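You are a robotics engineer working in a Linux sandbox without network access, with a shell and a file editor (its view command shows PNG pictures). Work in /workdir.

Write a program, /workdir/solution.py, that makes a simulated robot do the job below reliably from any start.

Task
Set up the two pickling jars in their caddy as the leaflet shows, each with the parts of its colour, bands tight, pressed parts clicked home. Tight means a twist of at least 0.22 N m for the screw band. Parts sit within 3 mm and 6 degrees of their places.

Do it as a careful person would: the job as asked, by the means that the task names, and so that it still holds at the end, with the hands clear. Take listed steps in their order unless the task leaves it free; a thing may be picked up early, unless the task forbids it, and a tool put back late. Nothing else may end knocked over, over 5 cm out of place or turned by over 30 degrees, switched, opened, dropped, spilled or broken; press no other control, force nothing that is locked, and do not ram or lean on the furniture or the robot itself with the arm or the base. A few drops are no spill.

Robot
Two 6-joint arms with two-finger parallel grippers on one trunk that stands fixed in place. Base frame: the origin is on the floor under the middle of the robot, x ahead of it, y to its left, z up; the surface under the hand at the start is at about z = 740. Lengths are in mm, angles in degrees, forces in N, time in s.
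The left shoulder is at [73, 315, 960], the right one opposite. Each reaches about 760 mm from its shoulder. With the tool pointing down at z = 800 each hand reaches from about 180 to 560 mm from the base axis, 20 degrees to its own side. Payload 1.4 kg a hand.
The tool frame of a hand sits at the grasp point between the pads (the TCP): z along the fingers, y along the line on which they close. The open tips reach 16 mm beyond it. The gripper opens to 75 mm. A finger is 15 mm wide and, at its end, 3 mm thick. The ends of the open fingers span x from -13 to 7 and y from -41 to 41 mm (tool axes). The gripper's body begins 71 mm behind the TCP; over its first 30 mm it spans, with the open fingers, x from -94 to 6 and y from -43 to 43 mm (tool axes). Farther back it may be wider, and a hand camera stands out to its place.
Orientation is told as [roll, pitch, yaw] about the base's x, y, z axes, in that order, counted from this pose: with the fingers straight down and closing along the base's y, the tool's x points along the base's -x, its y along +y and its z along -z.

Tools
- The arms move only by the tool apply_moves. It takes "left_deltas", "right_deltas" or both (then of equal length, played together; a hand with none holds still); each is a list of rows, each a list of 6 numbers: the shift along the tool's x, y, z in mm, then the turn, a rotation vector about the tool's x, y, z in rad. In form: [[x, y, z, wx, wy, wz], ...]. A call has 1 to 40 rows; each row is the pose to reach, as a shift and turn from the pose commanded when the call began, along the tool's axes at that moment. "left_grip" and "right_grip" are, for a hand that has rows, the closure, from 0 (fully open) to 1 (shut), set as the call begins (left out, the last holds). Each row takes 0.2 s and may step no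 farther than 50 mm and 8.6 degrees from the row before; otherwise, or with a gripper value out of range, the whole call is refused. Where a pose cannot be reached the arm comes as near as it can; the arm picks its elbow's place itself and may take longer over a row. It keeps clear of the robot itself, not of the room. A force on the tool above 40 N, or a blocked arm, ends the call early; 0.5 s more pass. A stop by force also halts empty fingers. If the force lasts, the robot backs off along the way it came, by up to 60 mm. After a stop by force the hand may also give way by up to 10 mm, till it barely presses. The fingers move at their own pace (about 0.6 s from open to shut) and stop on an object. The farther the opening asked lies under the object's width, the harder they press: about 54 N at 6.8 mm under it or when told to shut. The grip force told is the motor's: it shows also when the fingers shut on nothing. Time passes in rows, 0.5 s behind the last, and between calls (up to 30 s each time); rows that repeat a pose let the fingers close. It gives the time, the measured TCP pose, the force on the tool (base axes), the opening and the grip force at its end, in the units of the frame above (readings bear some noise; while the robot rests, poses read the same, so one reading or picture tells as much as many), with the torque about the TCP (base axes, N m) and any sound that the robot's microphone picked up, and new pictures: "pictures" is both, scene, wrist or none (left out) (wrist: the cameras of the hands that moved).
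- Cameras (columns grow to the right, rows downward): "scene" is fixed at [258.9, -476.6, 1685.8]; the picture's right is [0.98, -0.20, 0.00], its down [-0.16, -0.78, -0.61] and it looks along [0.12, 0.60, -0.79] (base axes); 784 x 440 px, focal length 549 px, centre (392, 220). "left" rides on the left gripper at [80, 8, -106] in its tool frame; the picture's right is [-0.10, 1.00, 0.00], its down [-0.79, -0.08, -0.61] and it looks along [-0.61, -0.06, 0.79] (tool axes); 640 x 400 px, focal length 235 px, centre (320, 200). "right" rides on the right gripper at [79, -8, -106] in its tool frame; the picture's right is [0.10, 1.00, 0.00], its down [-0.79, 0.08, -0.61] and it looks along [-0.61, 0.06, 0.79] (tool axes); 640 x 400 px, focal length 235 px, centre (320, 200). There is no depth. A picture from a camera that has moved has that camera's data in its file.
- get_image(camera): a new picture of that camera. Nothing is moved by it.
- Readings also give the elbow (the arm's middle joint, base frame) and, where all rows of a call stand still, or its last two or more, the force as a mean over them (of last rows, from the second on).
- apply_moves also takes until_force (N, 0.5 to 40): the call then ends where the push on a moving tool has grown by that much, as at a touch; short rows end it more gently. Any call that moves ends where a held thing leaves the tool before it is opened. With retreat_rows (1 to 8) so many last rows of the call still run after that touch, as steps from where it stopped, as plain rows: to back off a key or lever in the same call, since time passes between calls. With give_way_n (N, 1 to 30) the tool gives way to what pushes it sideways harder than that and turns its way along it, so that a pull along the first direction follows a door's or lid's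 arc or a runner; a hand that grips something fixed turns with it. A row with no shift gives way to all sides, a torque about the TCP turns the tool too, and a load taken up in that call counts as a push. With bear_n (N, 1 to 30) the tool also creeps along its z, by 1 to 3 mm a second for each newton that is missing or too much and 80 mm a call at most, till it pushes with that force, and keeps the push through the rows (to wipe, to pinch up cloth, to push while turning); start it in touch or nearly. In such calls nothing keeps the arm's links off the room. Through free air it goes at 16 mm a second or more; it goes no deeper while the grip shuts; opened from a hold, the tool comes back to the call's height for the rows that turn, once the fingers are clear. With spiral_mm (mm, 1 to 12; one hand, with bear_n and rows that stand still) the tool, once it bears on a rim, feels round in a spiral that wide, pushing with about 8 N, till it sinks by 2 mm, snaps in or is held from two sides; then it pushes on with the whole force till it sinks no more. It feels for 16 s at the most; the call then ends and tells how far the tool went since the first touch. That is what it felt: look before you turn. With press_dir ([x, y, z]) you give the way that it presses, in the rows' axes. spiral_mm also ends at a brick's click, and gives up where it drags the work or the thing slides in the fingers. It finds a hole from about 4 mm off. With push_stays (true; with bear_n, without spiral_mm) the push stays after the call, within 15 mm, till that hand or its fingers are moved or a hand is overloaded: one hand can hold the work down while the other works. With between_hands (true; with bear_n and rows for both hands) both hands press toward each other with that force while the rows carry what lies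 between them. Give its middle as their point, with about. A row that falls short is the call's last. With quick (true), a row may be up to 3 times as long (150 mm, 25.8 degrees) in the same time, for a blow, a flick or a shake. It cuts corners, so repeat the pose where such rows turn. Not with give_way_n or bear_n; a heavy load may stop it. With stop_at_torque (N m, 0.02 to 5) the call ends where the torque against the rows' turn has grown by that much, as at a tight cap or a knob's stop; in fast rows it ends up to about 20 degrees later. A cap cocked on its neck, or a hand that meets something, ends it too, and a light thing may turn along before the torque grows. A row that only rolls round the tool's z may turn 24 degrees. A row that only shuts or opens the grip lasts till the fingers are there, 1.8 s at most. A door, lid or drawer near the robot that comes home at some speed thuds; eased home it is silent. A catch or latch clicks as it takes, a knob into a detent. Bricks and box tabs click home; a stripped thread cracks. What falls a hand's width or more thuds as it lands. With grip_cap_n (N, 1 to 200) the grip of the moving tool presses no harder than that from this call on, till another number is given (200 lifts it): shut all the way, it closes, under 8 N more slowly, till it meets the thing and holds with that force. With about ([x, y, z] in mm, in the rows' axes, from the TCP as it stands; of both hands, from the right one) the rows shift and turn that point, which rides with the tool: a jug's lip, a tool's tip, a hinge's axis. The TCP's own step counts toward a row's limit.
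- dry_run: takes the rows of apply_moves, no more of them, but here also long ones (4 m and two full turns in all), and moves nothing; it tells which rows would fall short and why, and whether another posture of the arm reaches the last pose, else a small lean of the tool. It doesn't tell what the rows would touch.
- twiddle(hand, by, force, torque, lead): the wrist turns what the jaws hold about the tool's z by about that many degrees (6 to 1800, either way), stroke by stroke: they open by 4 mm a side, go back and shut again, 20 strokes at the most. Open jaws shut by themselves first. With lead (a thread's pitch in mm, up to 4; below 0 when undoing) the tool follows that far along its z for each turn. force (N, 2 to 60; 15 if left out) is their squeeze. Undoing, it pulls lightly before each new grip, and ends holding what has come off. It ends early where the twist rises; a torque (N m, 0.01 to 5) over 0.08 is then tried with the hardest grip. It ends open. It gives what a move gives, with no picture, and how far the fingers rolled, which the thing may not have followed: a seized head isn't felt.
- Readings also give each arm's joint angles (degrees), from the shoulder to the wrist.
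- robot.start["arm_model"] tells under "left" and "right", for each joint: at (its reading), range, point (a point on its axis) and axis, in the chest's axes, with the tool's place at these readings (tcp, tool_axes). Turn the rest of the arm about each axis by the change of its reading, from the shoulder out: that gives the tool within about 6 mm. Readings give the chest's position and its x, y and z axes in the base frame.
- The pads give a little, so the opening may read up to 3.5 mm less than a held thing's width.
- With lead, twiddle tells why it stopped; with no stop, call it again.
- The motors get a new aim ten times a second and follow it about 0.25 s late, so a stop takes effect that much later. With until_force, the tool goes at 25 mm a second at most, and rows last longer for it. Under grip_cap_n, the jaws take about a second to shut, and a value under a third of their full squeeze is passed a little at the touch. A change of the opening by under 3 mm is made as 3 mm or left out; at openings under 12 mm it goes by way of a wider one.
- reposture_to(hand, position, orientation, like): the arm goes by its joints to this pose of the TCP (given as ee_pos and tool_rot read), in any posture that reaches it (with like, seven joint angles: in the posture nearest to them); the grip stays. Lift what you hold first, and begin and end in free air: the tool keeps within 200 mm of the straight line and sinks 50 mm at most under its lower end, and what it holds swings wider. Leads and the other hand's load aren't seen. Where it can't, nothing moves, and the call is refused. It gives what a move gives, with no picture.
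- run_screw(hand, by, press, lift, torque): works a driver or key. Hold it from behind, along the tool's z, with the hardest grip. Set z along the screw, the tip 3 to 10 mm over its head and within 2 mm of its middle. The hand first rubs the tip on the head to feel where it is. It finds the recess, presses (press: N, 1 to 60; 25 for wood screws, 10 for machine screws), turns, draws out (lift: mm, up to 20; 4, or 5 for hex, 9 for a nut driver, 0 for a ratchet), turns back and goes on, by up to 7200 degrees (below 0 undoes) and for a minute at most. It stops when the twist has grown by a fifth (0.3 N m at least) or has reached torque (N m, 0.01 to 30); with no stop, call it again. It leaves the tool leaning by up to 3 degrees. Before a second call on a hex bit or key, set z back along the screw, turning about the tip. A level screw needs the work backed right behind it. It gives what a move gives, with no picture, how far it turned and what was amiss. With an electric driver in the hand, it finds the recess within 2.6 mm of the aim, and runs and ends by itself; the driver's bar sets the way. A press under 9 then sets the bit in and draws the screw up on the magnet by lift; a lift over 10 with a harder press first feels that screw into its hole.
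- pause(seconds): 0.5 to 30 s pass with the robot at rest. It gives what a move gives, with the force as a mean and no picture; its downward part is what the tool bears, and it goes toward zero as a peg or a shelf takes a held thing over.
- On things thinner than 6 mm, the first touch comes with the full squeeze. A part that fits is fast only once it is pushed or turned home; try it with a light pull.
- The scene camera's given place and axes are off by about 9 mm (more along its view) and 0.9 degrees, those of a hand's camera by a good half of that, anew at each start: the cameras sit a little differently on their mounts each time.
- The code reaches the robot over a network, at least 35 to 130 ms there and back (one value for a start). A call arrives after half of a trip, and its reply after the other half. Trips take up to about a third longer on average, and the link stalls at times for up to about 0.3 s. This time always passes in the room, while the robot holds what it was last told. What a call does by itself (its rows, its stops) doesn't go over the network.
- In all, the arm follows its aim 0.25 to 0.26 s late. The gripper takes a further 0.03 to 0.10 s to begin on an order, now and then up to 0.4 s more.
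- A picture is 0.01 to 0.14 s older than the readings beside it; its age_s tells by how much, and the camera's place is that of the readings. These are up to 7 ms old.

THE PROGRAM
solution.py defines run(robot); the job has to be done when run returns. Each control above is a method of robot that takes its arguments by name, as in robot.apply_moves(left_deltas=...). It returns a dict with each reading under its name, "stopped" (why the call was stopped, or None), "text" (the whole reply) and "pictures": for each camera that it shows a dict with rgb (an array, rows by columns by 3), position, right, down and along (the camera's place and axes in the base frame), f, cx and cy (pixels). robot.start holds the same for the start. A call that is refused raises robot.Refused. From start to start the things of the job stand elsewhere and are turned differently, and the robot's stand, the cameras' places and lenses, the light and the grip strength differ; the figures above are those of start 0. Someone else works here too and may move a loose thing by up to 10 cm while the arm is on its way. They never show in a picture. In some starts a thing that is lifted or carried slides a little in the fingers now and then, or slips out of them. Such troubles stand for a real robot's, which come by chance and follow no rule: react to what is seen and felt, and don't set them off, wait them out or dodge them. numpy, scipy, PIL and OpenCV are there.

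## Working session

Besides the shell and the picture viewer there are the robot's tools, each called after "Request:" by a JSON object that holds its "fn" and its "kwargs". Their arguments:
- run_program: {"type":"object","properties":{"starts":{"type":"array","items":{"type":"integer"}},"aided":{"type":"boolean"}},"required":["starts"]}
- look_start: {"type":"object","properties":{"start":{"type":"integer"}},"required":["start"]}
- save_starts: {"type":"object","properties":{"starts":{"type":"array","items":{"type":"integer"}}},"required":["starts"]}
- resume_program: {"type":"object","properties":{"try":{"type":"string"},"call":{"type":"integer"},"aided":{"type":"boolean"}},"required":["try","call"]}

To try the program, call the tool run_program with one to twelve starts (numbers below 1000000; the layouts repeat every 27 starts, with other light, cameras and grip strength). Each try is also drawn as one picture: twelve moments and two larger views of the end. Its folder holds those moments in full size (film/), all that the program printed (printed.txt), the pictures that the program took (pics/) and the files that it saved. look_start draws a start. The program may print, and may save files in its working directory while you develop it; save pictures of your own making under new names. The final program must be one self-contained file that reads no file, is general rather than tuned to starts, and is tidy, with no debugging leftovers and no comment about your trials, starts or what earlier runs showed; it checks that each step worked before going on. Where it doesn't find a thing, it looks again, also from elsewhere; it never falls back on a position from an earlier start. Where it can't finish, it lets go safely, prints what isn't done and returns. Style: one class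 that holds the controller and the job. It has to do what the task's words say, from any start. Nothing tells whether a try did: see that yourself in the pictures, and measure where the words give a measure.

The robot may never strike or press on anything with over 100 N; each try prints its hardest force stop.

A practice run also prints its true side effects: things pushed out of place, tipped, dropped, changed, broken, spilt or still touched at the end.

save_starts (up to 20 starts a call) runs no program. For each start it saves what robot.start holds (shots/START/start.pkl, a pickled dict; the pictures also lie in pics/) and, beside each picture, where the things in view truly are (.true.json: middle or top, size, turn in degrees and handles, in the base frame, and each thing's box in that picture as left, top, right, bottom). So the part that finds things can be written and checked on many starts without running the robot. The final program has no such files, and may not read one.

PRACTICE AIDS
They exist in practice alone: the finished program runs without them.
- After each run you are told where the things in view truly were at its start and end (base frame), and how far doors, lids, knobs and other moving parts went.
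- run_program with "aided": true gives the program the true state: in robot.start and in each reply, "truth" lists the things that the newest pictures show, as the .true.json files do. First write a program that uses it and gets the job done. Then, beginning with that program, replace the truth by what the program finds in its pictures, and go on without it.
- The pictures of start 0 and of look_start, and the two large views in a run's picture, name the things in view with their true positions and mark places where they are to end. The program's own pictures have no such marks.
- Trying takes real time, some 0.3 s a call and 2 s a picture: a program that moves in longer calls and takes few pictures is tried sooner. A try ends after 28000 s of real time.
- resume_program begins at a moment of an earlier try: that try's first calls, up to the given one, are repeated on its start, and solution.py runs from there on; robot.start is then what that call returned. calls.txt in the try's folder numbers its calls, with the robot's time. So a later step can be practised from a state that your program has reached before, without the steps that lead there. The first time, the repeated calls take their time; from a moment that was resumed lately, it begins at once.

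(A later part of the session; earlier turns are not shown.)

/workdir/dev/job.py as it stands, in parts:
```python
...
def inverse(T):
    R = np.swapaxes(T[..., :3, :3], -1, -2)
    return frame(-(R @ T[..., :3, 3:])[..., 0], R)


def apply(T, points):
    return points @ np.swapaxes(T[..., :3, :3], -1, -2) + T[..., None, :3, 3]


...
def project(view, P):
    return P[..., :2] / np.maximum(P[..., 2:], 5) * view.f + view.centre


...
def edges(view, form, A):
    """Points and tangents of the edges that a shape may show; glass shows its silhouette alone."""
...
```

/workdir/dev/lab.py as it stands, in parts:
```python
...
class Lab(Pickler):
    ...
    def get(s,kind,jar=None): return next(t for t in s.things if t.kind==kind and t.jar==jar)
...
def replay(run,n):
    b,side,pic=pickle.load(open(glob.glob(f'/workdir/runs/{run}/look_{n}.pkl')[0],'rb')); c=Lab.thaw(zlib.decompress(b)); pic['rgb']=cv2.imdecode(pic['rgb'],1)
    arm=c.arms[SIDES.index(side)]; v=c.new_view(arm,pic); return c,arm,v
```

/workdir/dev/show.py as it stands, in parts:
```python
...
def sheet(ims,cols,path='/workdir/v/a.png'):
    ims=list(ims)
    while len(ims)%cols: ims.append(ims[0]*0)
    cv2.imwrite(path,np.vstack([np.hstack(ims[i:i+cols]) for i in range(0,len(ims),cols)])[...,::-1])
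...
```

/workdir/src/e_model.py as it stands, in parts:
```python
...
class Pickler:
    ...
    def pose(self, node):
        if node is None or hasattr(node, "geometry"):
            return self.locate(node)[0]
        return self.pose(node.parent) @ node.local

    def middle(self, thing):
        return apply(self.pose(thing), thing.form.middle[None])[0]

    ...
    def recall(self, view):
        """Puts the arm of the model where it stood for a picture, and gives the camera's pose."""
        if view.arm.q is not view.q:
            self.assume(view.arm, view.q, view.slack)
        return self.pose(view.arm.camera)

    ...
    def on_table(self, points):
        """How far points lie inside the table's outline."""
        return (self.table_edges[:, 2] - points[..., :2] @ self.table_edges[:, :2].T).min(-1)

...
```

Request:
{"fn": "run_program", "kwargs": {"starts": [91,92,93,94,95,96,97,98,99,100,101,102]}}

```text
start 91: the program ran to its end; ended at 472 s after 165 calls; force stops 0; side effects: none; picture: runs/041_start91/film.png
truly, at the start (base frame, mm): jar caddy middle [367.0, 165.0, 757.0], turned 84.0 degrees; cabbage jar middle [229.0, 442.0, 791.0], turned -147.0 degrees; pickle weight middle [191.0, 309.0, 754.0], turned 48.0 degrees; purple jar lid middle [351.0, 398.0, 749.0], turned -153.0 degrees; float bell middle [505.0, 359.0, 755.0], turned 67.0 degrees; carrot jar middle [335.0, -317.0, 791.0], turned -144.0 degrees; pickle weight middle [322.0, -98.0, 754.0], turned 99.0 degrees; orange jar lid middle [254.0, -225.0, 749.0], turned 95.0 degrees; float bell middle [233.0, 113.0, 755.0], turned 49.0 degrees; wooden tamper middle [250.0, 204.0, 803.0], turned -87.0 degrees; screw band middle [561.0, 478.0, 747.0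], turned -68.0 degrees; purple grommet middle [254.0, 260.0, 748.0], turned 164.0 degrees; purple airlock middle [404.0, 590.0, 756.0], turned -113.0 degrees; purple dust cap middle [353.0, 508.0, 747.0], turned -161.0 degrees; screw band middle [522.0, 50.0, 747.0], turned 129.0 degrees; orange grommet middle [229.0, -125.0, 748.0], turned 91.0 degrees
truly, at the end (base frame, mm): jar caddy middle [367.0, 165.0, 757.0], turned 84.0 degrees; cabbage jar middle [229.0, 442.0, 791.0], turned -147.0 degrees; pickle weight middle [191.0, 309.0, 754.0], turned 48.0 degrees; purple jar lid middle [351.0, 398.0, 749.0], turned -153.0 degrees; float bell middle [505.0, 359.0, 755.0], turned 67.0 degrees; carrot jar middle [373.0, 232.0, 801.0], turned 84.0 degrees; pickle weight middle [322.0, -98.0, 754.0], turned 99.0 degrees; orange jar lid middle [254.0, -225.0, 749.0], turned 95.0 degrees; float bell middle [233.0, 113.0, 755.0], turned 49.0 degrees; wooden tamper middle [250.0, 204.0, 803.0], turned -87.0 degrees; screw band middle [561.0, 478.0, 747.0], turned -68.0 degrees; purple grommet middle [254.0, 260.0, 748.0], turned 164.0 degrees; purple airlock middle [404.0, 590.0, 756.0], turned -113.0 degrees; purple dust cap middle [353.0, 508.0, 747.0], turned -161.0 degrees; screw band middle [522.0, 50.0, 747.0], turned 129.0 degrees; orange grommet middle [229.0, -125.0, 748.0], turned 91.0 degrees
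purple jar: it can't be found
purple jar: it can't be found
Not done: purple jar, purple weight, orange weight, purple lid, orange lid, purple band, orange band, purple grommet, orange grommet, purple airlock, orange airlock, orange bell, purple bell, purple cap, orange cap, tamper

start 92: the program ran to its end; ended at 1407 s after 818 calls; force stops 0; side effects: none; picture: runs/041_start92/film.png
truly, at the start (base frame, mm): jar caddy middle [499.0, -99.0, 757.0], turned -89.0 degrees; cabbage jar middle [496.0, 341.0, 791.0], turned 179.0 degrees; pickle weight middle [291.0, -181.0, 754.0], turned -5.0 degrees; purple jar lid middle [376.0, 220.0, 749.0], turned -32.0 degrees; float bell middle [480.0, 164.0, 755.0], turned 55.0 degrees; carrot jar middle [507.0, -309.0, 791.0], turned 163.0 degrees; pickle weight middle [442.0, -478.0, 754.0], turned 87.0 degrees; orange jar lid middle [413.0, -273.0, 749.0], turned 28.0 degrees; float bell middle [610.0, -68.0, 755.0], turned 70.0 degrees; wooden tamper middle [394.0, -108.0, 803.0], turned -80.0 degrees; screw band middle [360.0, 31.0, 747.0], turned -71.0 degrees; purple grommet middle [358.0, 143.0, 748.0], turned -100.0 degrees; purple airlock middle [565.0, 87.0, 756.0], turned -107.0 degrees; purple dust cap middle [498.0, 77.0, 747.0], turned 155.0 degrees; screw band middle [369.0, -378.0, 747.0], turned 85.0 degrees; orange grommet middle [615.0, -335.0, 748.0], turned -142.0 degrees
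truly, at the end (base frame, mm): jar caddy middle [498.0, -99.0, 757.0], turned -90.0 degrees; cabbage jar middle [498.0, -31.0, 801.0], turned -92.0 degrees; pickle weight middle [499.0, -30.0, 837.0], turned -36.0 degrees; purple jar lid middle [498.0, -30.0, 856.0], turned -65.0 degrees; float bell middle [496.0, -32.0, 901.0], turned 43.0 degrees; carrot jar middle [499.0, -167.0, 801.0], turned -90.0 degrees; pickle weight middle [499.0, -166.0, 837.0], turned 133.0 degrees; orange jar lid middle [498.0, -167.0, 856.0], turned 43.0 degrees; float bell middle [498.0, -166.0, 901.0], turned 71.0 degrees; wooden tamper middle [498.0, -100.0, 802.0], turned -109.0 degrees; screw band middle [498.0, -31.0, 849.0], turned 178.0 degrees; purple grommet middle [498.0, -30.0, 866.0], turned -129.0 degrees; purple airlock middle [498.0, -30.0, 890.0], turned 136.0 degrees; purple dust cap middle [498.0, -30.0, 916.0], turned 144.0 degrees; screw band middle [499.0, -167.0, 849.0], turned -78.0 degrees; orange grommet middle [498.0, -167.0, 866.0], turned -142.0 degrees
Both jars are set up.

start 93: the program ran to its end; ended at 2612 s after 1506 calls; force stops 0; side effects: none; picture: runs/041_start93/film.png
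truly, at the start (base frame, mm): jar caddy middle [425.0, -129.0, 757.0], turned -91.0 degrees; cabbage jar middle [503.0, 47.0, 791.0], turned -6.0 degrees; pickle weight middle [214.0, -240.0, 754.0], turned -33.0 degrees; purple jar lid middle [420.0, 74.0, 749.0], turned -142.0 degrees; float bell middle [526.0, -22.0, 755.0], turned -12.0 degrees; carrot jar middle [514.0, -306.0, 791.0], turned 103.0 degrees; pickle weight middle [207.0, -368.0, 754.0], turned 167.0 degrees; orange jar lid middle [313.0, -380.0, 749.0], turned 54.0 degrees; float bell middle [515.0, -542.0, 755.0], turned -21.0 degrees; wooden tamper middle [238.0, -154.0, 803.0], turned -91.0 degrees; screw band middle [327.0, 139.0, 747.0], turned -32.0 degrees; purple grommet middle [318.0, -87.0, 748.0], turned -130.0 degrees; purple airlock middle [426.0, 260.0, 756.0], turned 75.0 degrees; purple dust cap middle [260.0, -72.0, 747.0], turned 171.0 degrees; screw band middle [373.0, -519.0, 747.0], turned -91.0 degrees; orange grommet middle [378.0, -309.0, 748.0], turned 18.0 degrees
truly, at the end (base frame, mm): jar caddy middle [425.0, -130.0, 757.0], turned -91.0 degrees; cabbage jar middle [426.0, -62.0, 801.0], turned -93.0 degrees; pickle weight middle [427.0, -61.0, 837.0], turned -95.0 degrees; carrot jar middle [423.0, -198.0, 801.0], turned -93.0 degrees; pickle weight middle [424.0, -199.0, 837.0], turned -84.0 degrees; orange jar lid middle [422.0, -198.0, 856.0], turned 96.0 degrees; float bell middle [421.0, -198.0, 901.0], turned 20.0 degrees; wooden tamper middle [424.0, -130.0, 802.0], turned -179.0 degrees; screw band middle [426.0, -62.0, 849.0], turned -142.0 degrees; screw band middle [423.0, -198.0, 849.0], turned -143.0 degrees; orange grommet middle [422.0,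 -198.0, 866.0], turned 34.0 degrees; orange airlock middle [422.0, -198.0, 890.0], turned 152.0 degrees; orange dust cap middle [422.0, -198.0, 916.0], turned 44.0 degrees; airlock rest middle [455.0, -450.0, 751.0], turned -90.0 degrees; tamper rest middle [235.0, -156.0, 755.0], turned -91.0 degrees; airlock rest middle [455.0, 150.0, 751.0], turned -90.0 degrees
orange jar: things stand otherwise than planned
orange airlock: things stand otherwise than planned
orange airlock: the fingers missed it
orange airlock: the fingers missed it
orange airlock: the fingers missed it
orange airlock: the fingers missed it
orange airlock: the fingers missed it
orange airlock: the fingers missed it
orange airlock: it isn't seen where it was
orange airlock: the fingers missed it
orange airlock: the fingers missed it
orange airlock: the fingers missed it
orange airlock: the fingers missed it
orange airlock: the fingers missed it
orange airlock: the fingers missed it
orange airlock: the fingers missed it
orange airlock: it isn't seen where it was
orange airlock: the fingers missed it
orange airlock: the fingers missed it
orange airlock: it isn't seen where it was
orange airlock: the fingers missed it
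orange airlock: the fingers missed it
orange airlock: it isn't seen where it was
orange airlock: it isn't seen where it was
orange airlock: the fingers missed it
orange airlock: things stand otherwise than planned
orange airlock: it isn't seen where it was
orange airlock: no clear path
purple cap: it doesn't go in
Both jars are set up.

start 94: the program ran to its end; ended at 1464 s after 962 calls; force stops 0; side effects: none; picture: runs/041_start94/film.png
truly, at the start (base frame, mm): jar caddy middle [513.0, -92.0, 757.0], turned -99.0 degrees; cabbage jar middle [500.0, 143.0, 791.0], turned -162.0 degrees; pickle weight middle [332.0, -57.0, 754.0], turned 8.0 degrees; purple jar lid middle [383.0, 378.0, 749.0], turned 95.0 degrees; float bell middle [379.0, 100.0, 755.0], turned -144.0 degrees; carrot jar middle [366.0, -224.0, 791.0], turned 46.0 degrees; pickle weight middle [374.0, 6.0, 754.0], turned 0.0 degrees; orange jar lid middle [418.0, -324.0, 749.0], turned -114.0 degrees; float bell middle [631.0, -377.0, 755.0], turned 99.0 degrees; wooden tamper middle [349.0, -126.0, 803.0], turned -115.0 degrees; screw band middle [335.0, 205.0, 747.0], turned 165.0 degrees; purple grommet middle [606.0, 159.0, 748.0], turned -23.0 degrees; purple airlock middle [580.0, 343.0, 756.0], turned -175.0 degrees; purple dust cap middle [408.0, 300.0, 747.0], turned 18.0 degrees; screw band middle [667.0, -97.0, 747.0], turned 14.0 degrees; orange grommet middle [665.0, -257.0, 748.0], turned 47.0 degrees
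truly, at the end (base frame, mm): jar caddy middle [513.0, -92.0, 757.0], turned -99.0 degrees; cabbage jar middle [523.0, -25.0, 801.0], turned -99.0 degrees; pickle weight middle [503.0, -158.0, 837.0], turned 12.0 degrees; purple jar lid middle [523.0, -24.0, 856.0], turned 39.0 degrees; float bell middle [523.0, -25.0, 901.0], turned -168.0 degrees; carrot jar middle [503.0, -160.0, 801.0], turned -101.0 degrees; pickle weight middle [523.0, -23.0, 837.0], turned -10.0 degrees; orange jar lid middle [502.0, -159.0, 856.0], turned -94.0 degrees; float bell middle [503.0, -159.0, 901.0], turned 134.0 degrees; wooden tamper middle [513.0, -91.0, 802.0], turned -154.0 degrees; screw band middle [523.0, -25.0, 849.0], turned 46.0 degrees; purple grommet middle [523.0, -24.0, 866.0], turned -52.0 degrees; purple airlock middle [523.0, -24.0, 890.0], turned 150.0 degrees; purple dust cap middle [523.0, -24.0, 916.0], turned -22.0 degrees; screw band middle [503.0, -160.0, 849.0], turned -101.0 degrees; orange grommet middle [502.0, -159.0, 865.0], turned 66.0 degrees
Both jars are set up.

start 95: the program ran to its end; ended at 1263 s after 801 calls; force stops 0; side effects: none; picture: runs/041_start95/film.png
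truly, at the start (base frame, mm): jar caddy middle [502.0, 201.0, 757.0], turned -88.0 degrees; cabbage jar middle [320.0, 579.0, 791.0], turned 154.0 degrees; pickle weight middle [613.0, 176.0, 754.0], turned -84.0 degrees; purple jar lid middle [434.0, 610.0, 749.0], turned 7.0 degrees; float bell middle [630.0, 303.0, 755.0], turned -64.0 degrees; carrot jar middle [672.0, -48.0, 791.0], turned -132.0 degrees; pickle weight middle [460.0, -83.0, 754.0], turned 56.0 degrees; orange jar lid middle [380.0, 124.0, 749.0], turned -106.0 degrees; float bell middle [416.0, 1.0, 755.0], turned -41.0 degrees; wooden tamper middle [395.0, 220.0, 803.0], turned -68.0 degrees; screw band middle [500.0, 422.0, 747.0], turned -17.0 degrees; purple grommet middle [318.0, 366.0, 748.0], turned -152.0 degrees; purple airlock middle [413.0, 426.0, 756.0], turned 160.0 degrees; purple dust cap middle [572.0, 481.0, 747.0], turned -179.0 degrees; screw band middle [641.0, -149.0, 747.0], turned 180.0 degrees; orange grommet middle [379.0, 57.0, 748.0], turned -79.0 degrees
truly, at the end (base frame, mm): jar caddy middle [502.0, 201.0, 757.0], turned -88.0 degrees; cabbage jar middle [500.0, 269.0, 801.0], turned -91.0 degrees; pickle weight middle [499.0, 268.0, 837.0], turned -70.0 degrees; purple jar lid middle [499.0, 268.0, 856.0], turned -10.0 degrees; float bell middle [500.0, 269.0, 901.0], turned -51.0 degrees; carrot jar middle [503.0, 133.0, 801.0], turned -90.0 degrees; pickle weight middle [503.0, 131.0, 837.0], turned 86.0 degrees; orange jar lid middle [503.0, 133.0, 856.0], turned -106.0 degrees; float bell middle [501.0, 133.0, 901.0], turned -11.0 degrees; wooden tamper middle [501.0, 201.0, 802.0], turned -52.0 degrees; screw band middle [500.0, 269.0, 849.0],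 turned -128.0 degrees; purple grommet middle [499.0, 268.0, 866.0], turned 175.0 degrees; purple airlock middle [499.0, 268.0, 890.0], turned 177.0 degrees; purple dust cap middle [499.0, 268.0, 916.0], turned 119.0 degrees; screw band middle [503.0, 133.0, 849.0], turned 145.0 degrees; orange grommet middle [503.0, 133.0, 866.0], turned -43.0 degrees
Both jars are set up.

start 96: the program ran to its end; ended at 1770 s after 1135 calls; force stops 0; side effects: none; picture: runs/041_start96/film.png
truly, at the start (base frame, mm): jar caddy middle [552.0, -143.0, 757.0], turned -104.0 degrees; cabbage jar middle [396.0, 277.0, 791.0], turned -96.0 degrees; pickle weight middle [353.0, -289.0, 754.0], turned 39.0 degrees; purple jar lid middle [562.0, 56.0, 749.0], turned -36.0 degrees; float bell middle [326.0, -80.0, 755.0], turned 52.0 degrees; carrot jar middle [501.0, -540.0, 791.0], turned -1.0 degrees; pickle weight middle [466.0, -342.0, 754.0], turned 157.0 degrees; orange jar lid middle [317.0, -455.0, 749.0], turned -52.0 degrees; float bell middle [605.0, -315.0, 755.0], turned 87.0 degrees; wooden tamper middle [313.0, -147.0, 803.0], turned -90.0 degrees; screw band middle [732.0, 113.0, 747.0], turned 141.0 degrees; purple grommet middle [426.0, -120.0, 748.0], turned -30.0 degrees; purple airlock middle [372.0, 194.0, 756.0], turned -137.0 degrees; purple dust cap middle [611.0, 221.0, 747.0], turned 71.0 degrees; screw band middle [431.0, -459.0, 747.0], turned 168.0 degrees; orange grommet middle [602.0, -507.0, 748.0], turned -97.0 degrees
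truly, at the end (base frame, mm): jar caddy middle [551.0, -143.0, 757.0], turned -104.0 degrees; cabbage jar middle [567.0, -76.0, 801.0], turned -104.0 degrees; pickle weight middle [568.0, -77.0, 837.0], turned 56.0 degrees; purple jar lid middle [566.0, -77.0, 856.0], turned -49.0 degrees; float bell middle [567.0, -77.0, 901.0], turned 98.0 degrees; carrot jar middle [535.0, -209.0, 801.0], turned -106.0 degrees; pickle weight middle [536.0, -209.0, 837.0], turned 172.0 degrees; orange jar lid middle [535.0, -209.0, 856.0], turned -16.0 degrees; float bell middle [535.0, -209.0, 901.0], turned 101.0 degrees; wooden tamper middle [550.0, -143.0, 802.0], turned -149.0 degrees; screw band middle [567.0, -76.0, 849.0], turned 35.0 degrees; purple grommet middle [566.0, -77.0, 865.0], turned -66.0 degrees; purple airlock middle [566.0, -77.0, 890.0], turned 152.0 degrees; purple dust cap middle [566.0, -77.0, 916.0], turned 13.0 degrees; screw band middle [535.0, -209.0, 849.0], turned 103.0 degrees; orange grommet middle [535.0, -209.0, 866.0], turned -93.0 degrees
purple grommet: stopped in row 8 (right hand): the arm was blocked (hand on something outside); the commanded pose is now the measured one
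orange grommet: it doesn't go home
Both jars are set up.

start 97: the program ran to its end; ended at 1467 s after 878 calls; force stops 0; side effects: none; picture: runs/041_start97/film.png
truly, at the start (base frame, mm): jar caddy middle [463.0, -242.0, 757.0], turned -83.0 degrees; cabbage jar middle [496.0, -53.0, 791.0], turned -91.0 degrees; pickle weight middle [252.0, -27.0, 754.0], turned -113.0 degrees; purple jar lid middle [275.0, 95.0, 749.0], turned 150.0 degrees; float bell middle [522.0, 218.0, 755.0], turned -118.0 degrees; carrot jar middle [351.0, -547.0, 791.0], turned -61.0 degrees; pickle weight middle [420.0, -68.0, 754.0], turned 11.0 degrees; orange jar lid middle [280.0, -362.0, 749.0], turned 71.0 degrees; float bell middle [375.0, -455.0, 755.0], turned 153.0 degrees; wooden tamper middle [345.0, -200.0, 803.0], turned -81.0 degrees; screw band middle [289.0, 211.0, 747.0], turned 45.0 degrees; purple grommet middle [488.0, 79.0, 748.0], turned -10.0 degrees; purple airlock middle [411.0, 221.0, 756.0], turned 91.0 degrees; purple dust cap middle [416.0, 317.0, 747.0], turned -108.0 degrees; screw band middle [592.0, -509.0, 747.0], turned 81.0 degrees; orange grommet middle [251.0, -102.0, 748.0], turned -93.0 degrees
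truly, at the end (base frame, mm): jar caddy middle [463.0, -242.0, 757.0], turned -83.0 degrees; cabbage jar middle [454.0, -174.0, 801.0], turned -83.0 degrees; pickle weight middle [453.0, -175.0, 837.0], turned -166.0 degrees; purple jar lid middle [454.0, -175.0, 856.0], turned 122.0 degrees; float bell middle [454.0, -175.0, 901.0], turned 165.0 degrees; carrot jar middle [472.0, -309.0, 801.0], turned -85.0 degrees; pickle weight middle [472.0, -309.0, 837.0], turned -14.0 degrees; orange jar lid middle [471.0, -309.0, 856.0], turned 121.0 degrees; float bell middle [472.0, -308.0, 901.0], turned -171.0 degrees; wooden tamper middle [462.0, -242.0, 802.0], turned -88.0 degrees; screw band middle [454.0, -174.0, 849.0], turned -86.0 degrees; purple grommet middle [454.0, -175.0, 866.0], turned -38.0 degrees; purple airlock middle [454.0, -175.0, 890.0], turned 154.0 degrees; purple dust cap middle [454.0, -175.0, 916.0], turned 175.0 degrees; screw band middle [472.0, -309.0, 849.0], turned -22.0 degrees; orange grommet middle [471.0, -309.0, 866.0], turned -159.0 degrees
purple jar: things stand otherwise than planned
orange band: things stand otherwise than planned
purple airlock: stopped in row 5 (left hand): the arm was blocked; the commanded pose is now the measured one
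Both jars are set up.

start 98: the program ran to its end; ended at 1452 s after 895 calls; force stops 0; side effects: none; picture: runs/041_start98/film.png
truly, at the start (base frame, mm): jar caddy middle [453.0, -54.0, 757.0], turned -90.0 degrees; cabbage jar middle [375.0, 332.0, 791.0], turned -9.0 degrees; pickle weight middle [346.0, -4.0, 754.0], turned 41.0 degrees; purple jar lid middle [588.0, 109.0, 749.0], turned -5.0 degrees; float bell middle [526.0, 137.0, 755.0], turned -2.0 degrees; carrot jar middle [518.0, -266.0, 791.0], turned -3.0 degrees; pickle weight middle [416.0, -321.0, 754.0], turned 33.0 degrees; orange jar lid middle [279.0, -396.0, 749.0], turned 140.0 degrees; float bell middle [640.0, -348.0, 755.0], turned 93.0 degrees; wooden tamper middle [338.0, -135.0, 803.0], turned -104.0 degrees; screw band middle [390.0, 191.0, 747.0], turned 56.0 degrees; purple grommet middle [322.0, 76.0, 748.0], turned -17.0 degrees; purple airlock middle [586.0, 13.0, 756.0], turned 21.0 degrees; purple dust cap middle [657.0, 210.0, 747.0], turned -130.0 degrees; screw band middle [494.0, -547.0, 747.0], turned -135.0 degrees; orange grommet middle [346.0, -425.0, 748.0], turned 127.0 degrees
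truly, at the end (base frame, mm): jar caddy middle [453.0, -55.0, 757.0], turned -90.0 degrees; cabbage jar middle [453.0, 14.0, 801.0], turned -92.0 degrees; pickle weight middle [452.0, 14.0, 837.0], turned 39.0 degrees; purple jar lid middle [453.0, 14.0, 856.0], turned -21.0 degrees; float bell middle [453.0, 14.0, 901.0], turned -3.0 degrees; carrot jar middle [453.0, -122.0, 801.0], turned -92.0 degrees; pickle weight middle [452.0, -123.0, 837.0], turned 62.0 degrees; orange jar lid middle [452.0, -123.0, 856.0], turned -146.0 degrees; float bell middle [452.0, -122.0, 901.0], turned 123.0 degrees; wooden tamper middle [453.0, -54.0, 802.0], turned -133.0 degrees; screw band middle [453.0, 14.0, 849.0], turned -69.0 degrees; purple grommet middle [453.0, 14.0, 866.0], turned -26.0 degrees; purple airlock middle [453.0, 14.0, 890.0], turned 169.0 degrees; purple dust cap middle [453.0, 14.0, 916.0], turned -113.0 degrees; screw band middle [453.0, -122.0, 849.0], turned -173.0 degrees; orange grommet middle [452.0, -123.0, 866.0], turned -174.0 degrees
Both jars are set up.

start 99: the program ran to its end; ended at 1407 s after 705 calls; force stops 0; side effects: kraut orange lock on the floor; picture: runs/041_start99/film.png
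truly, at the start (base frame, mm): jar caddy middle [472.0, -146.0, 757.0], turned -94.0 degrees; cabbage jar middle [629.0, -42.0, 791.0], turned -89.0 degrees; pickle weight middle [318.0, 178.0, 754.0], turned -90.0 degrees; purple jar lid middle [343.0, 1.0, 749.0], turned -135.0 degrees; float bell middle [681.0, 152.0, 755.0], turned -35.0 degrees; carrot jar middle [398.0, -480.0, 791.0], turned -45.0 degrees; pickle weight middle [608.0, -151.0, 754.0], turned 106.0 degrees; orange jar lid middle [333.0, -79.0, 749.0], turned -13.0 degrees; float bell middle [304.0, -441.0, 755.0], turned 151.0 degrees; wooden tamper middle [351.0, -225.0, 803.0], turned -103.0 degrees; screw band middle [479.0, 101.0, 747.0], turned 93.0 degrees; purple grommet middle [566.0, 18.0, 748.0], turned -32.0 degrees; purple airlock middle [400.0, 223.0, 756.0], turned 2.0 degrees; purple dust cap middle [315.0, 91.0, 747.0], turned -48.0 degrees; screw band middle [409.0, -346.0, 747.0], turned 74.0 degrees; orange grommet middle [473.0, -350.0, 748.0], turned 78.0 degrees
truly, at the end (base frame, mm): jar caddy middle [472.0, -146.0, 757.0], turned -94.0 degrees; cabbage jar middle [475.0, -79.0, 801.0], turned -94.0 degrees; pickle weight middle [477.0, -79.0, 837.0], turned -121.0 degrees; purple jar lid middle [475.0, -79.0, 856.0], turned -138.0 degrees; float bell middle [681.0, 152.0, 755.0], turned -35.0 degrees; carrot jar middle [468.0, -214.0, 801.0], turned -96.0 degrees; pickle weight middle [466.0, -214.0, 837.0], turned 114.0 degrees; orange jar lid middle [467.0, -214.0, 856.0], turned -48.0 degrees; float bell middle [304.0, -441.0, 755.0], turned 151.0 degrees; wooden tamper middle [351.0, -225.0, 803.0], turned -103.0 degrees; screw band middle [475.0, -79.0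, 849.0], turned -20.0 degrees; purple airlock middle [475.0, -79.0, 890.0], turned -148.0 degrees; screw band middle [468.0, -214.0, 849.0], turned -10.0 degrees; orange grommet middle [467.0, -214.0, 866.0], turned 85.0 degrees; orange dust cap middle [576.0, -334.0, 747.0], turned 15.0 degrees; tamper rest middle [351.0, -225.0, 755.0], turned -103.0 degrees
purple airlock: stopped in row 13 (right hand): the arm was blocked; the commanded pose is now the measured one
orange airlock: it isn't seen where it was
orange airlock: it can't be found
orange airlock: it can't be found
Not done: orange airlock, purple bell, orange bell, purple cap, orange cap, tamper

start 100: the program ran to its end; ended at 1260 s after 787 calls; force stops 0; side effects: none; picture: runs/041_start100/film.png
truly, at the start (base frame, mm): jar caddy middle [381.0, -28.0, 757.0], turned -176.0 degrees; cabbage jar middle [490.0, 102.0, 791.0], turned 85.0 degrees; pickle weight middle [283.0, 214.0, 754.0], turned 82.0 degrees; purple jar lid middle [571.0, -117.0, 749.0], turned -161.0 degrees; float bell middle [257.0, 94.0, 755.0], turned -49.0 degrees; carrot jar middle [481.0, -164.0, 791.0], turned 134.0 degrees; pickle weight middle [531.0, -286.0, 754.0], turned -83.0 degrees; orange jar lid middle [601.0, -507.0, 749.0], turned -61.0 degrees; float bell middle [434.0, -513.0, 755.0], turned -15.0 degrees; wooden tamper middle [383.0, -156.0, 803.0], turned -115.0 degrees; screw band middle [382.0, 93.0, 747.0], turned -42.0 degrees; purple grommet middle [394.0, 307.0, 748.0], turned 142.0 degrees; purple airlock middle [593.0, 151.0, 756.0], turned 8.0 degrees; purple dust cap middle [395.0, 188.0, 747.0], turned 120.0 degrees; screw band middle [280.0, -187.0,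 747.0], turned -63.0 degrees; orange grommet middle [570.0, -337.0, 748.0], turned -99.0 degrees
truly, at the end (base frame, mm): jar caddy middle [381.0, -28.0, 757.0], turned -176.0 degrees; cabbage jar middle [448.0, -23.0, 801.0], turned -178.0 degrees; purple jar lid middle [448.0, -24.0, 856.0], turned -146.0 degrees; float bell middle [447.0, -24.0, 901.0], turned -91.0 degrees; carrot jar middle [313.0, -33.0, 801.0], turned -178.0 degrees; float bell middle [313.0, -32.0, 901.0], turned 50.0 degrees; wooden tamper middle [381.0, -29.0, 802.0], turned -36.0 degrees; screw band middle [448.0, -23.0, 849.0], turned -135.0 degrees; purple grommet middle [448.0, -24.0, 866.0], turned 98.0 degrees; purple airlock middle [448.0, -24.0, 890.0], turned 118.0 degrees; purple dust cap middle [448.0, -24.0, 916.0], turned 92.0 degrees; screw band middle [313.0, -33.0, 849.0], turned -157.0 degrees; orange airlock middle [312.0, -32.0, 890.0], turned -113.0 degrees; orange dust cap middle [312.0, -32.0, 916.0], turned -60.0 degrees; airlock rest middle [505.0, -400.0, 751.0], turned -90.0 degrees; tamper rest middle [381.0, -156.0, 755.0], turned -115.0 degrees
purple jar: things stand otherwise than planned
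Both jars are set up.

start 101: the program ran to its end; ended at 1710 s after 1081 calls; force stops 1, the hardest at 40 N; side effects: none; picture: runs/041_start101/film.png
truly, at the start (base frame, mm): jar caddy middle [463.0, -40.0, 757.0], turned 89.0 degrees; cabbage jar middle [586.0, 92.0, 791.0], turned -51.0 degrees; pickle weight middle [333.0, 80.0, 754.0], turned 164.0 degrees; purple jar lid middle [478.0, 280.0, 749.0], turned 75.0 degrees; float bell middle [506.0, 402.0, 755.0], turned -169.0 degrees; carrot jar middle [583.0, -212.0, 791.0], turned -155.0 degrees; pickle weight middle [573.0, -15.0, 754.0], turned -47.0 degrees; orange jar lid middle [369.0, -314.0, 749.0], turned -64.0 degrees; float bell middle [330.0, -211.0, 755.0], turned -62.0 degrees; wooden tamper middle [352.0, -107.0, 803.0], turned -75.0 degrees; screw band middle [326.0, 371.0, 747.0], turned 79.0 degrees; purple grommet middle [281.0, -44.0, 748.0], turned -35.0 degrees; purple airlock middle [440.0, 389.0, 756.0], turned 171.0 degrees; purple dust cap middle [385.0, 161.0, 747.0], turned -102.0 degrees; screw band middle [479.0, -317.0, 747.0], turned 74.0 degrees; orange grommet middle [480.0, -385.0, 748.0], turned -63.0 degrees
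truly, at the end (base frame, mm): jar caddy middle [463.0, -40.0, 757.0], turned 89.0 degrees; cabbage jar middle [461.0, -108.0, 801.0], turned 87.0 degrees; pickle weight middle [463.0, 30.0, 837.0], turned 179.0 degrees; purple jar lid middle [460.0, -107.0, 856.0], turned 23.0 degrees; float bell middle [463.0, 29.0, 901.0], turned 147.0 degrees; carrot jar middle [463.0, 29.0, 801.0], turned 89.0 degrees; pickle weight middle [461.0, -108.0, 837.0], turned -95.0 degrees; orange jar lid middle [462.0, 29.0, 856.0], turned -36.0 degrees; float bell middle [462.0, -107.0, 901.0], turned -67.0 degrees; wooden tamper middle [462.0, -40.0, 802.0], turned -106.0 degrees; screw band middle [463.0, 29.0, 849.0], turned -61.0 degrees; purple grommet middle [460.0, -107.0, 866.0], turned -70.0 degrees; purple airlock middle [460.0, -107.0, 890.0], turned 145.0 degrees; purple dust cap middle [460.0, -107.0, 916.0], turned -136.0 degrees; screw band middle [461.0, -108.0, 849.0], turned -8.0 degrees; orange grommet middle [462.0, 29.0, 866.0], turned 5.0 degrees
orange jar: stopped in row 13 (right hand): the arm was blocked; the commanded pose is now the measured one
orange jar: stopped in row 2 (right hand): the force on the tool passed its limit at 40 N (the readings are from after the stop); the commanded pose is now the measured one
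orange airlock: it isn't seen where it was
orange airlock: stopped in row 11 (left hand): the arm was blocked; the commanded pose is now the measured one
Both jars are set up.

start 102: the program ran to its end; ended at 1840 s after 1196 calls; force stops 0; side effects: none; picture: runs/041_start102/film.png
truly, at the start (base frame, mm): jar caddy middle [444.0, -70.0, 757.0], turned 96.0 degrees; cabbage jar middle [480.0, 123.0, 791.0], turned -103.0 degrees; pickle weight middle [316.0, -237.0, 754.0], turned -59.0 degrees; purple jar lid middle [337.0, 157.0, 749.0], turned -149.0 degrees; float bell middle [251.0, 101.0, 755.0], turned 49.0 degrees; carrot jar middle [488.0, -319.0, 791.0], turned 34.0 degrees; pickle weight middle [317.0, 6.0, 754.0], turned -73.0 degrees; orange jar lid middle [395.0, -299.0, 749.0], turned -127.0 degrees; float bell middle [412.0, -413.0, 755.0], turned 138.0 degrees; wooden tamper middle [318.0, -116.0, 803.0], turned -81.0 degrees; screw band middle [248.0, -22.0, 747.0], turned 179.0 degrees; purple grommet middle [297.0, 256.0, 748.0], turned -11.0 degrees; purple airlock middle [648.0, 289.0, 756.0], turned -142.0 degrees; purple dust cap middle [589.0, 64.0, 747.0], turned 5.0 degrees; screw band middle [531.0, -516.0, 747.0], turned 56.0 degrees; orange grommet middle [640.0, -298.0, 748.0], turned -66.0 degrees
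truly, at the end (base frame, mm): jar caddy middle [444.0, -70.0, 757.0], turned 96.0 degrees; cabbage jar middle [451.0, -137.0, 801.0], turned 95.0 degrees; pickle weight middle [452.0, -137.0, 837.0], turned -84.0 degrees; purple jar lid middle [451.0, -138.0, 856.0], turned -173.0 degrees; carrot jar middle [436.0, -2.0, 801.0], turned 94.0 degrees; float bell middle [450.0, -137.0, 901.0], turned 173.0 degrees; wooden tamper middle [443.0, -70.0, 802.0], turned -120.0 degrees; purple grommet middle [451.0, -138.0, 866.0], turned 154.0 degrees; purple airlock middle [451.0, -138.0, 890.0], turned 123.0 degrees; purple dust cap middle [451.0, -138.0, 916.0], turned -5.0 degrees; screw band middle [451.0, -137.0, 849.0], turned -18.0 degrees; orange dust cap middle [436.0, -3.0, 916.0], turned 7.0 degrees; airlock rest middle [505.0, -400.0, 751.0], turned -90.0 degrees; tamper rest middle [317.0, -118.0, 755.0], turned -81.0 degrees
purple grommet: stopped in row 20 (right hand): the held thing left the tool; the commanded pose is now the measured one
purple grommet: it doesn't go in
purple grommet: it doesn't go in
Both jars are set up.
```

```bash
cd /workdir; grep -v '^    glide' runs/041_start91/log.txt | cut -c1-260 | head -40; echo; awk '/== o.airlock/,0' runs/041_start99/log.txt | grep -v '^    glide' | cut -c1-220 | head -50
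```

```text
  inspect [300. 640. 740.]
   look 32:
  inspect [600. 640. 740.]
   look 34:
  inspect [300. 420. 740.]
   look 36: p.lid(135,1.00,0.86)
  inspect [600. 420. 740.]
   look 38:
  inspect [300. 200. 740.]
   look 40: .tamper(115,0.56,0.76)
  inspect [600. 200. 740.]
   look 42:
  inspect [300. -20. 740.]
   look 44: p.weight(77,1.00,0.78)
  inspect [600. -20. 740.]
   look 47:
  inspect [ 300. -240.  740.]
   look 49:
  inspect [ 600. -240.  740.]
   look 51:
  inspect [ 300. -460.  740.]
   look 53:
  inspect [ 600. -460.  740.]
   look 55:
survey missing ['p.jar'] table [-170.  520.  880.  830.] p.jar[0. 0.] o.jar[ 335. -315.] p.weight[321. -93.] o.weight[188. 315.] p.lid[348. 405.] o.lid[ 253. -221.] p.band[521.  56.] o.band[559. 485.] p.grommet[252. 266.] o.grommet[ 227. -121.] p.airlock[390. 
== o.jar at call 55 t 160.0 real 43112
 plan o.jar right cost 5.7 [ 333. -313.  848.] yaw -39 lean -10 -> RELAY [339. -22. 848.] yaw 69 lean -10 (26.5s)
   look 58:
  settle [58-58] 3 10  F [ 2.2 -0.3  0.1] Mz 0.01 w 66.0
   look 60: o.jar(380,0.92,0.75)
  settle [60-61] 1.0 0.9 6  F [1.  0.2 0.5] Mz 0.0 w 66.0
  close_on [60-63]  F [-1.1 -0.3  1.1] Mz 0.02 w 48.0
   look 65: o.jar(361,0.95,0.75)
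 plan o.jar right cost 5.5 held -> RELAY [339. -23. 846.] yaw 69 lean -10 (13.9s)
   look 67: o.jar(360,0.87,0.79)
  settle [67-68] 3 3  F [ 1.   1.2 -3.3] Mz 0.0 w 48.0
  settle [68-70] 3 1.5 2  F [-0.1 -0.2 -1.2] Mz 0.0 w 48.0
  bear [70-72] 1  F [-0.2 -0.4  0.2] Mz -0.02 w 48.0
   look 76: o.jar(340,0.82,0.65)
  set_down [65-76]  F [-1.5 -0.1 -0.8] Mz -0.03 w 66.0

== o.airlock at call 595 t 1029.5 real 44707
 plan o.airlock right cost 7.8 [ 317. -359.  765.] yaw 32 lean -10 -> RELAY [259. 169. 765.] yaw 87 lean -10 (9.4s)
   look 598: o.airlock(205,0.63,0.76)
  settle [598-598] 3 10  F [-0.6  0.7  1.2] Mz -0.03 w 49.0
   look 600: o.airlock(222,0.50,0.83) o.bell(108,1.00,0.75)
  settle [600-605] 1.0 0.9 6  F [-1.3 -0.1 -0.3] Mz -0.02 w 49.0
  close_on [600-607]  F [0.  0.2 0. ] Mz -0.02 w 30.9
   look 609: o.airlock(194,0.62,0.78)
 plan o.airlock right cost 7.5 held -> RELAY [259. 169. 765.] yaw 87 lean -9 (6.9s)
   look 612: o.airlock(196,0.44,0.77)
  settle [612-616] 3 3  F [-1.1 -1.1 -1.2] Mz 0.01 w 30.9
  settle [616-618] 3 1.5 2  F [-0.2  0.  -0.2] Mz -0.01 w 30.9
  bear [618-620] 1  F [-0.5 -1.4  0.3] Mz 0.0 w 30.9
   [621] heard: thud
   look 624: o.airlock!(213,0.00,0.07)
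MISHAP [624] o.airlock: it isn't seen where it was ['g', 'set_down', 'sight']
  recover [624-625]  F [-0.1  1.   0.2] Mz 0.02 w 49.0
== o.airlock at call 625 t 1094.2 real 44791
  inspect [260. 179. 756.]
   look 629: o.airlock!(197,0.07,0.14) LOST o.airlock [261. 209. 756.]
  inspect [261. 209. 756.]
   look 631:
  inspect [261. 209. 756.]
   look 633:
  inspect [261. 209. 756.]
   look 635:
  inspect [300. 420. 740.]
   look 637:
  inspect [600. 420. 740.]
   look 639:
  inspect [300. 200. 740.]
   look 643:
  inspect [600. 200. 740.]
   look 647:
  inspect [300. -20. 740.]
   look 649: .tamper!(14,0.98,0.29)
  inspect [600. -20. 740.]
   look 652:
  inspect [ 300. -240.  740.]
   look 656:
  inspect [ 600. -240.  740.]
   look 658: o.jar!(69,0.49,0.22)
  inspect [ 300. -460.  740.]
   look 660:
  inspect [ 600. -460.  740.]
   look 663: .block(135,0.90,0.99)
  inspect [ 300. -680.  740.]
   look 665:
  inspect [ 600. -680.  740.]
   look 667:
```

```bash
cd /workdir/dev; grep 'survey missing' ../runs/041_start99/log.txt | cut -c1-100; cat > t31.py <<'E'
from lab import *
np.set_printoptions(precision=1,suppress=True,linewidth=200)
ims=[]
for run,n in (('041_start99',612),('041_start99',624),('041_start99',629)):
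    c,arm,v=replay(run,n); cam=c.recall(v); im=v.rgb.copy()
    E=c.table_edges; print(E.round(2))
    P=MAP.reshape(-1,3); d=c.on_table(P); Q=apply(inverse(cam),P[abs(d)<5]); Q=Q[Q[:,2]>30]
    for p in project(v,Q): cv2.circle(im,tuple(np.rint(p).astype(int).tolist()),2,(255,0,0),-1)
    t=c.get('airlock','orange'); print(n,c.middle(t),c.pose(t)[:3,2], c.on_table(c.middle(t)[None]))
    A=inverse(cam)@c.pose(t); X,_=edges(v,t.form,A)
    for p in project(v,apply(A,X)): cv2.circle(im,tuple(np.rint(p).astype(int).tolist()),1,(0,255,0),-1)
    ims.append(im[::-1,::-1])
ims.append(cv2.resize(cv2.imread(sorted(glob.glob('/workdir/runs/041_start99/film/*'))[0])[...,::-1],(640,400)))
c,arm,v=replay('041_start91',36); ims.append(v.rgb[::-1,::-1])
ims.append(cv2.resize(cv2.imread(sorted(glob.glob('/workdir/runs/041_start91/film/*'))[0])[...,::-1],(640,400)))
sheet(ims,3)
E
python t31.py; ls ../runs/041_start99/film
```

```text
survey missing [] table [525.35 -96.6  832.42 988.84] p.jar[637. -34.] o.jar[ 408. -478.] p.weight[ 
[[ -0.    1.  525.4]
 [ -1.   -0.  -96.6]
 [  0.   -1.  832.4]
 [  1.    0.  988.8]]
612 [261.1 179.3 783.7] [-0.1 -1.  -0. ] [167.5]
[[ -0.    1.  525.4]
 [ -1.   -0.  -96.6]
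 [  0.   -1.  832.4]
 [  1.    0.  988.8]]
624 [259.7 179.  756.5] [-0.1 -1.   0. ] [166.1]
[[ -0.    1.  525.4]
 [ -1.   -0.  -96.6]
 [  0.   -1.  832.4]
 [  1.    0.  988.8]]
629 [259.7 179.  756.5] [-0.1 -1.   0. ] [166.1]
00_0s.png
01_46s.png
02_108s.png
03_154s.png
04_242s.png
05_338s.png
06_423s.png
07_594s.png
08_829s.png
09_1082s.png
10_1207s.png
11_1407s.png
```

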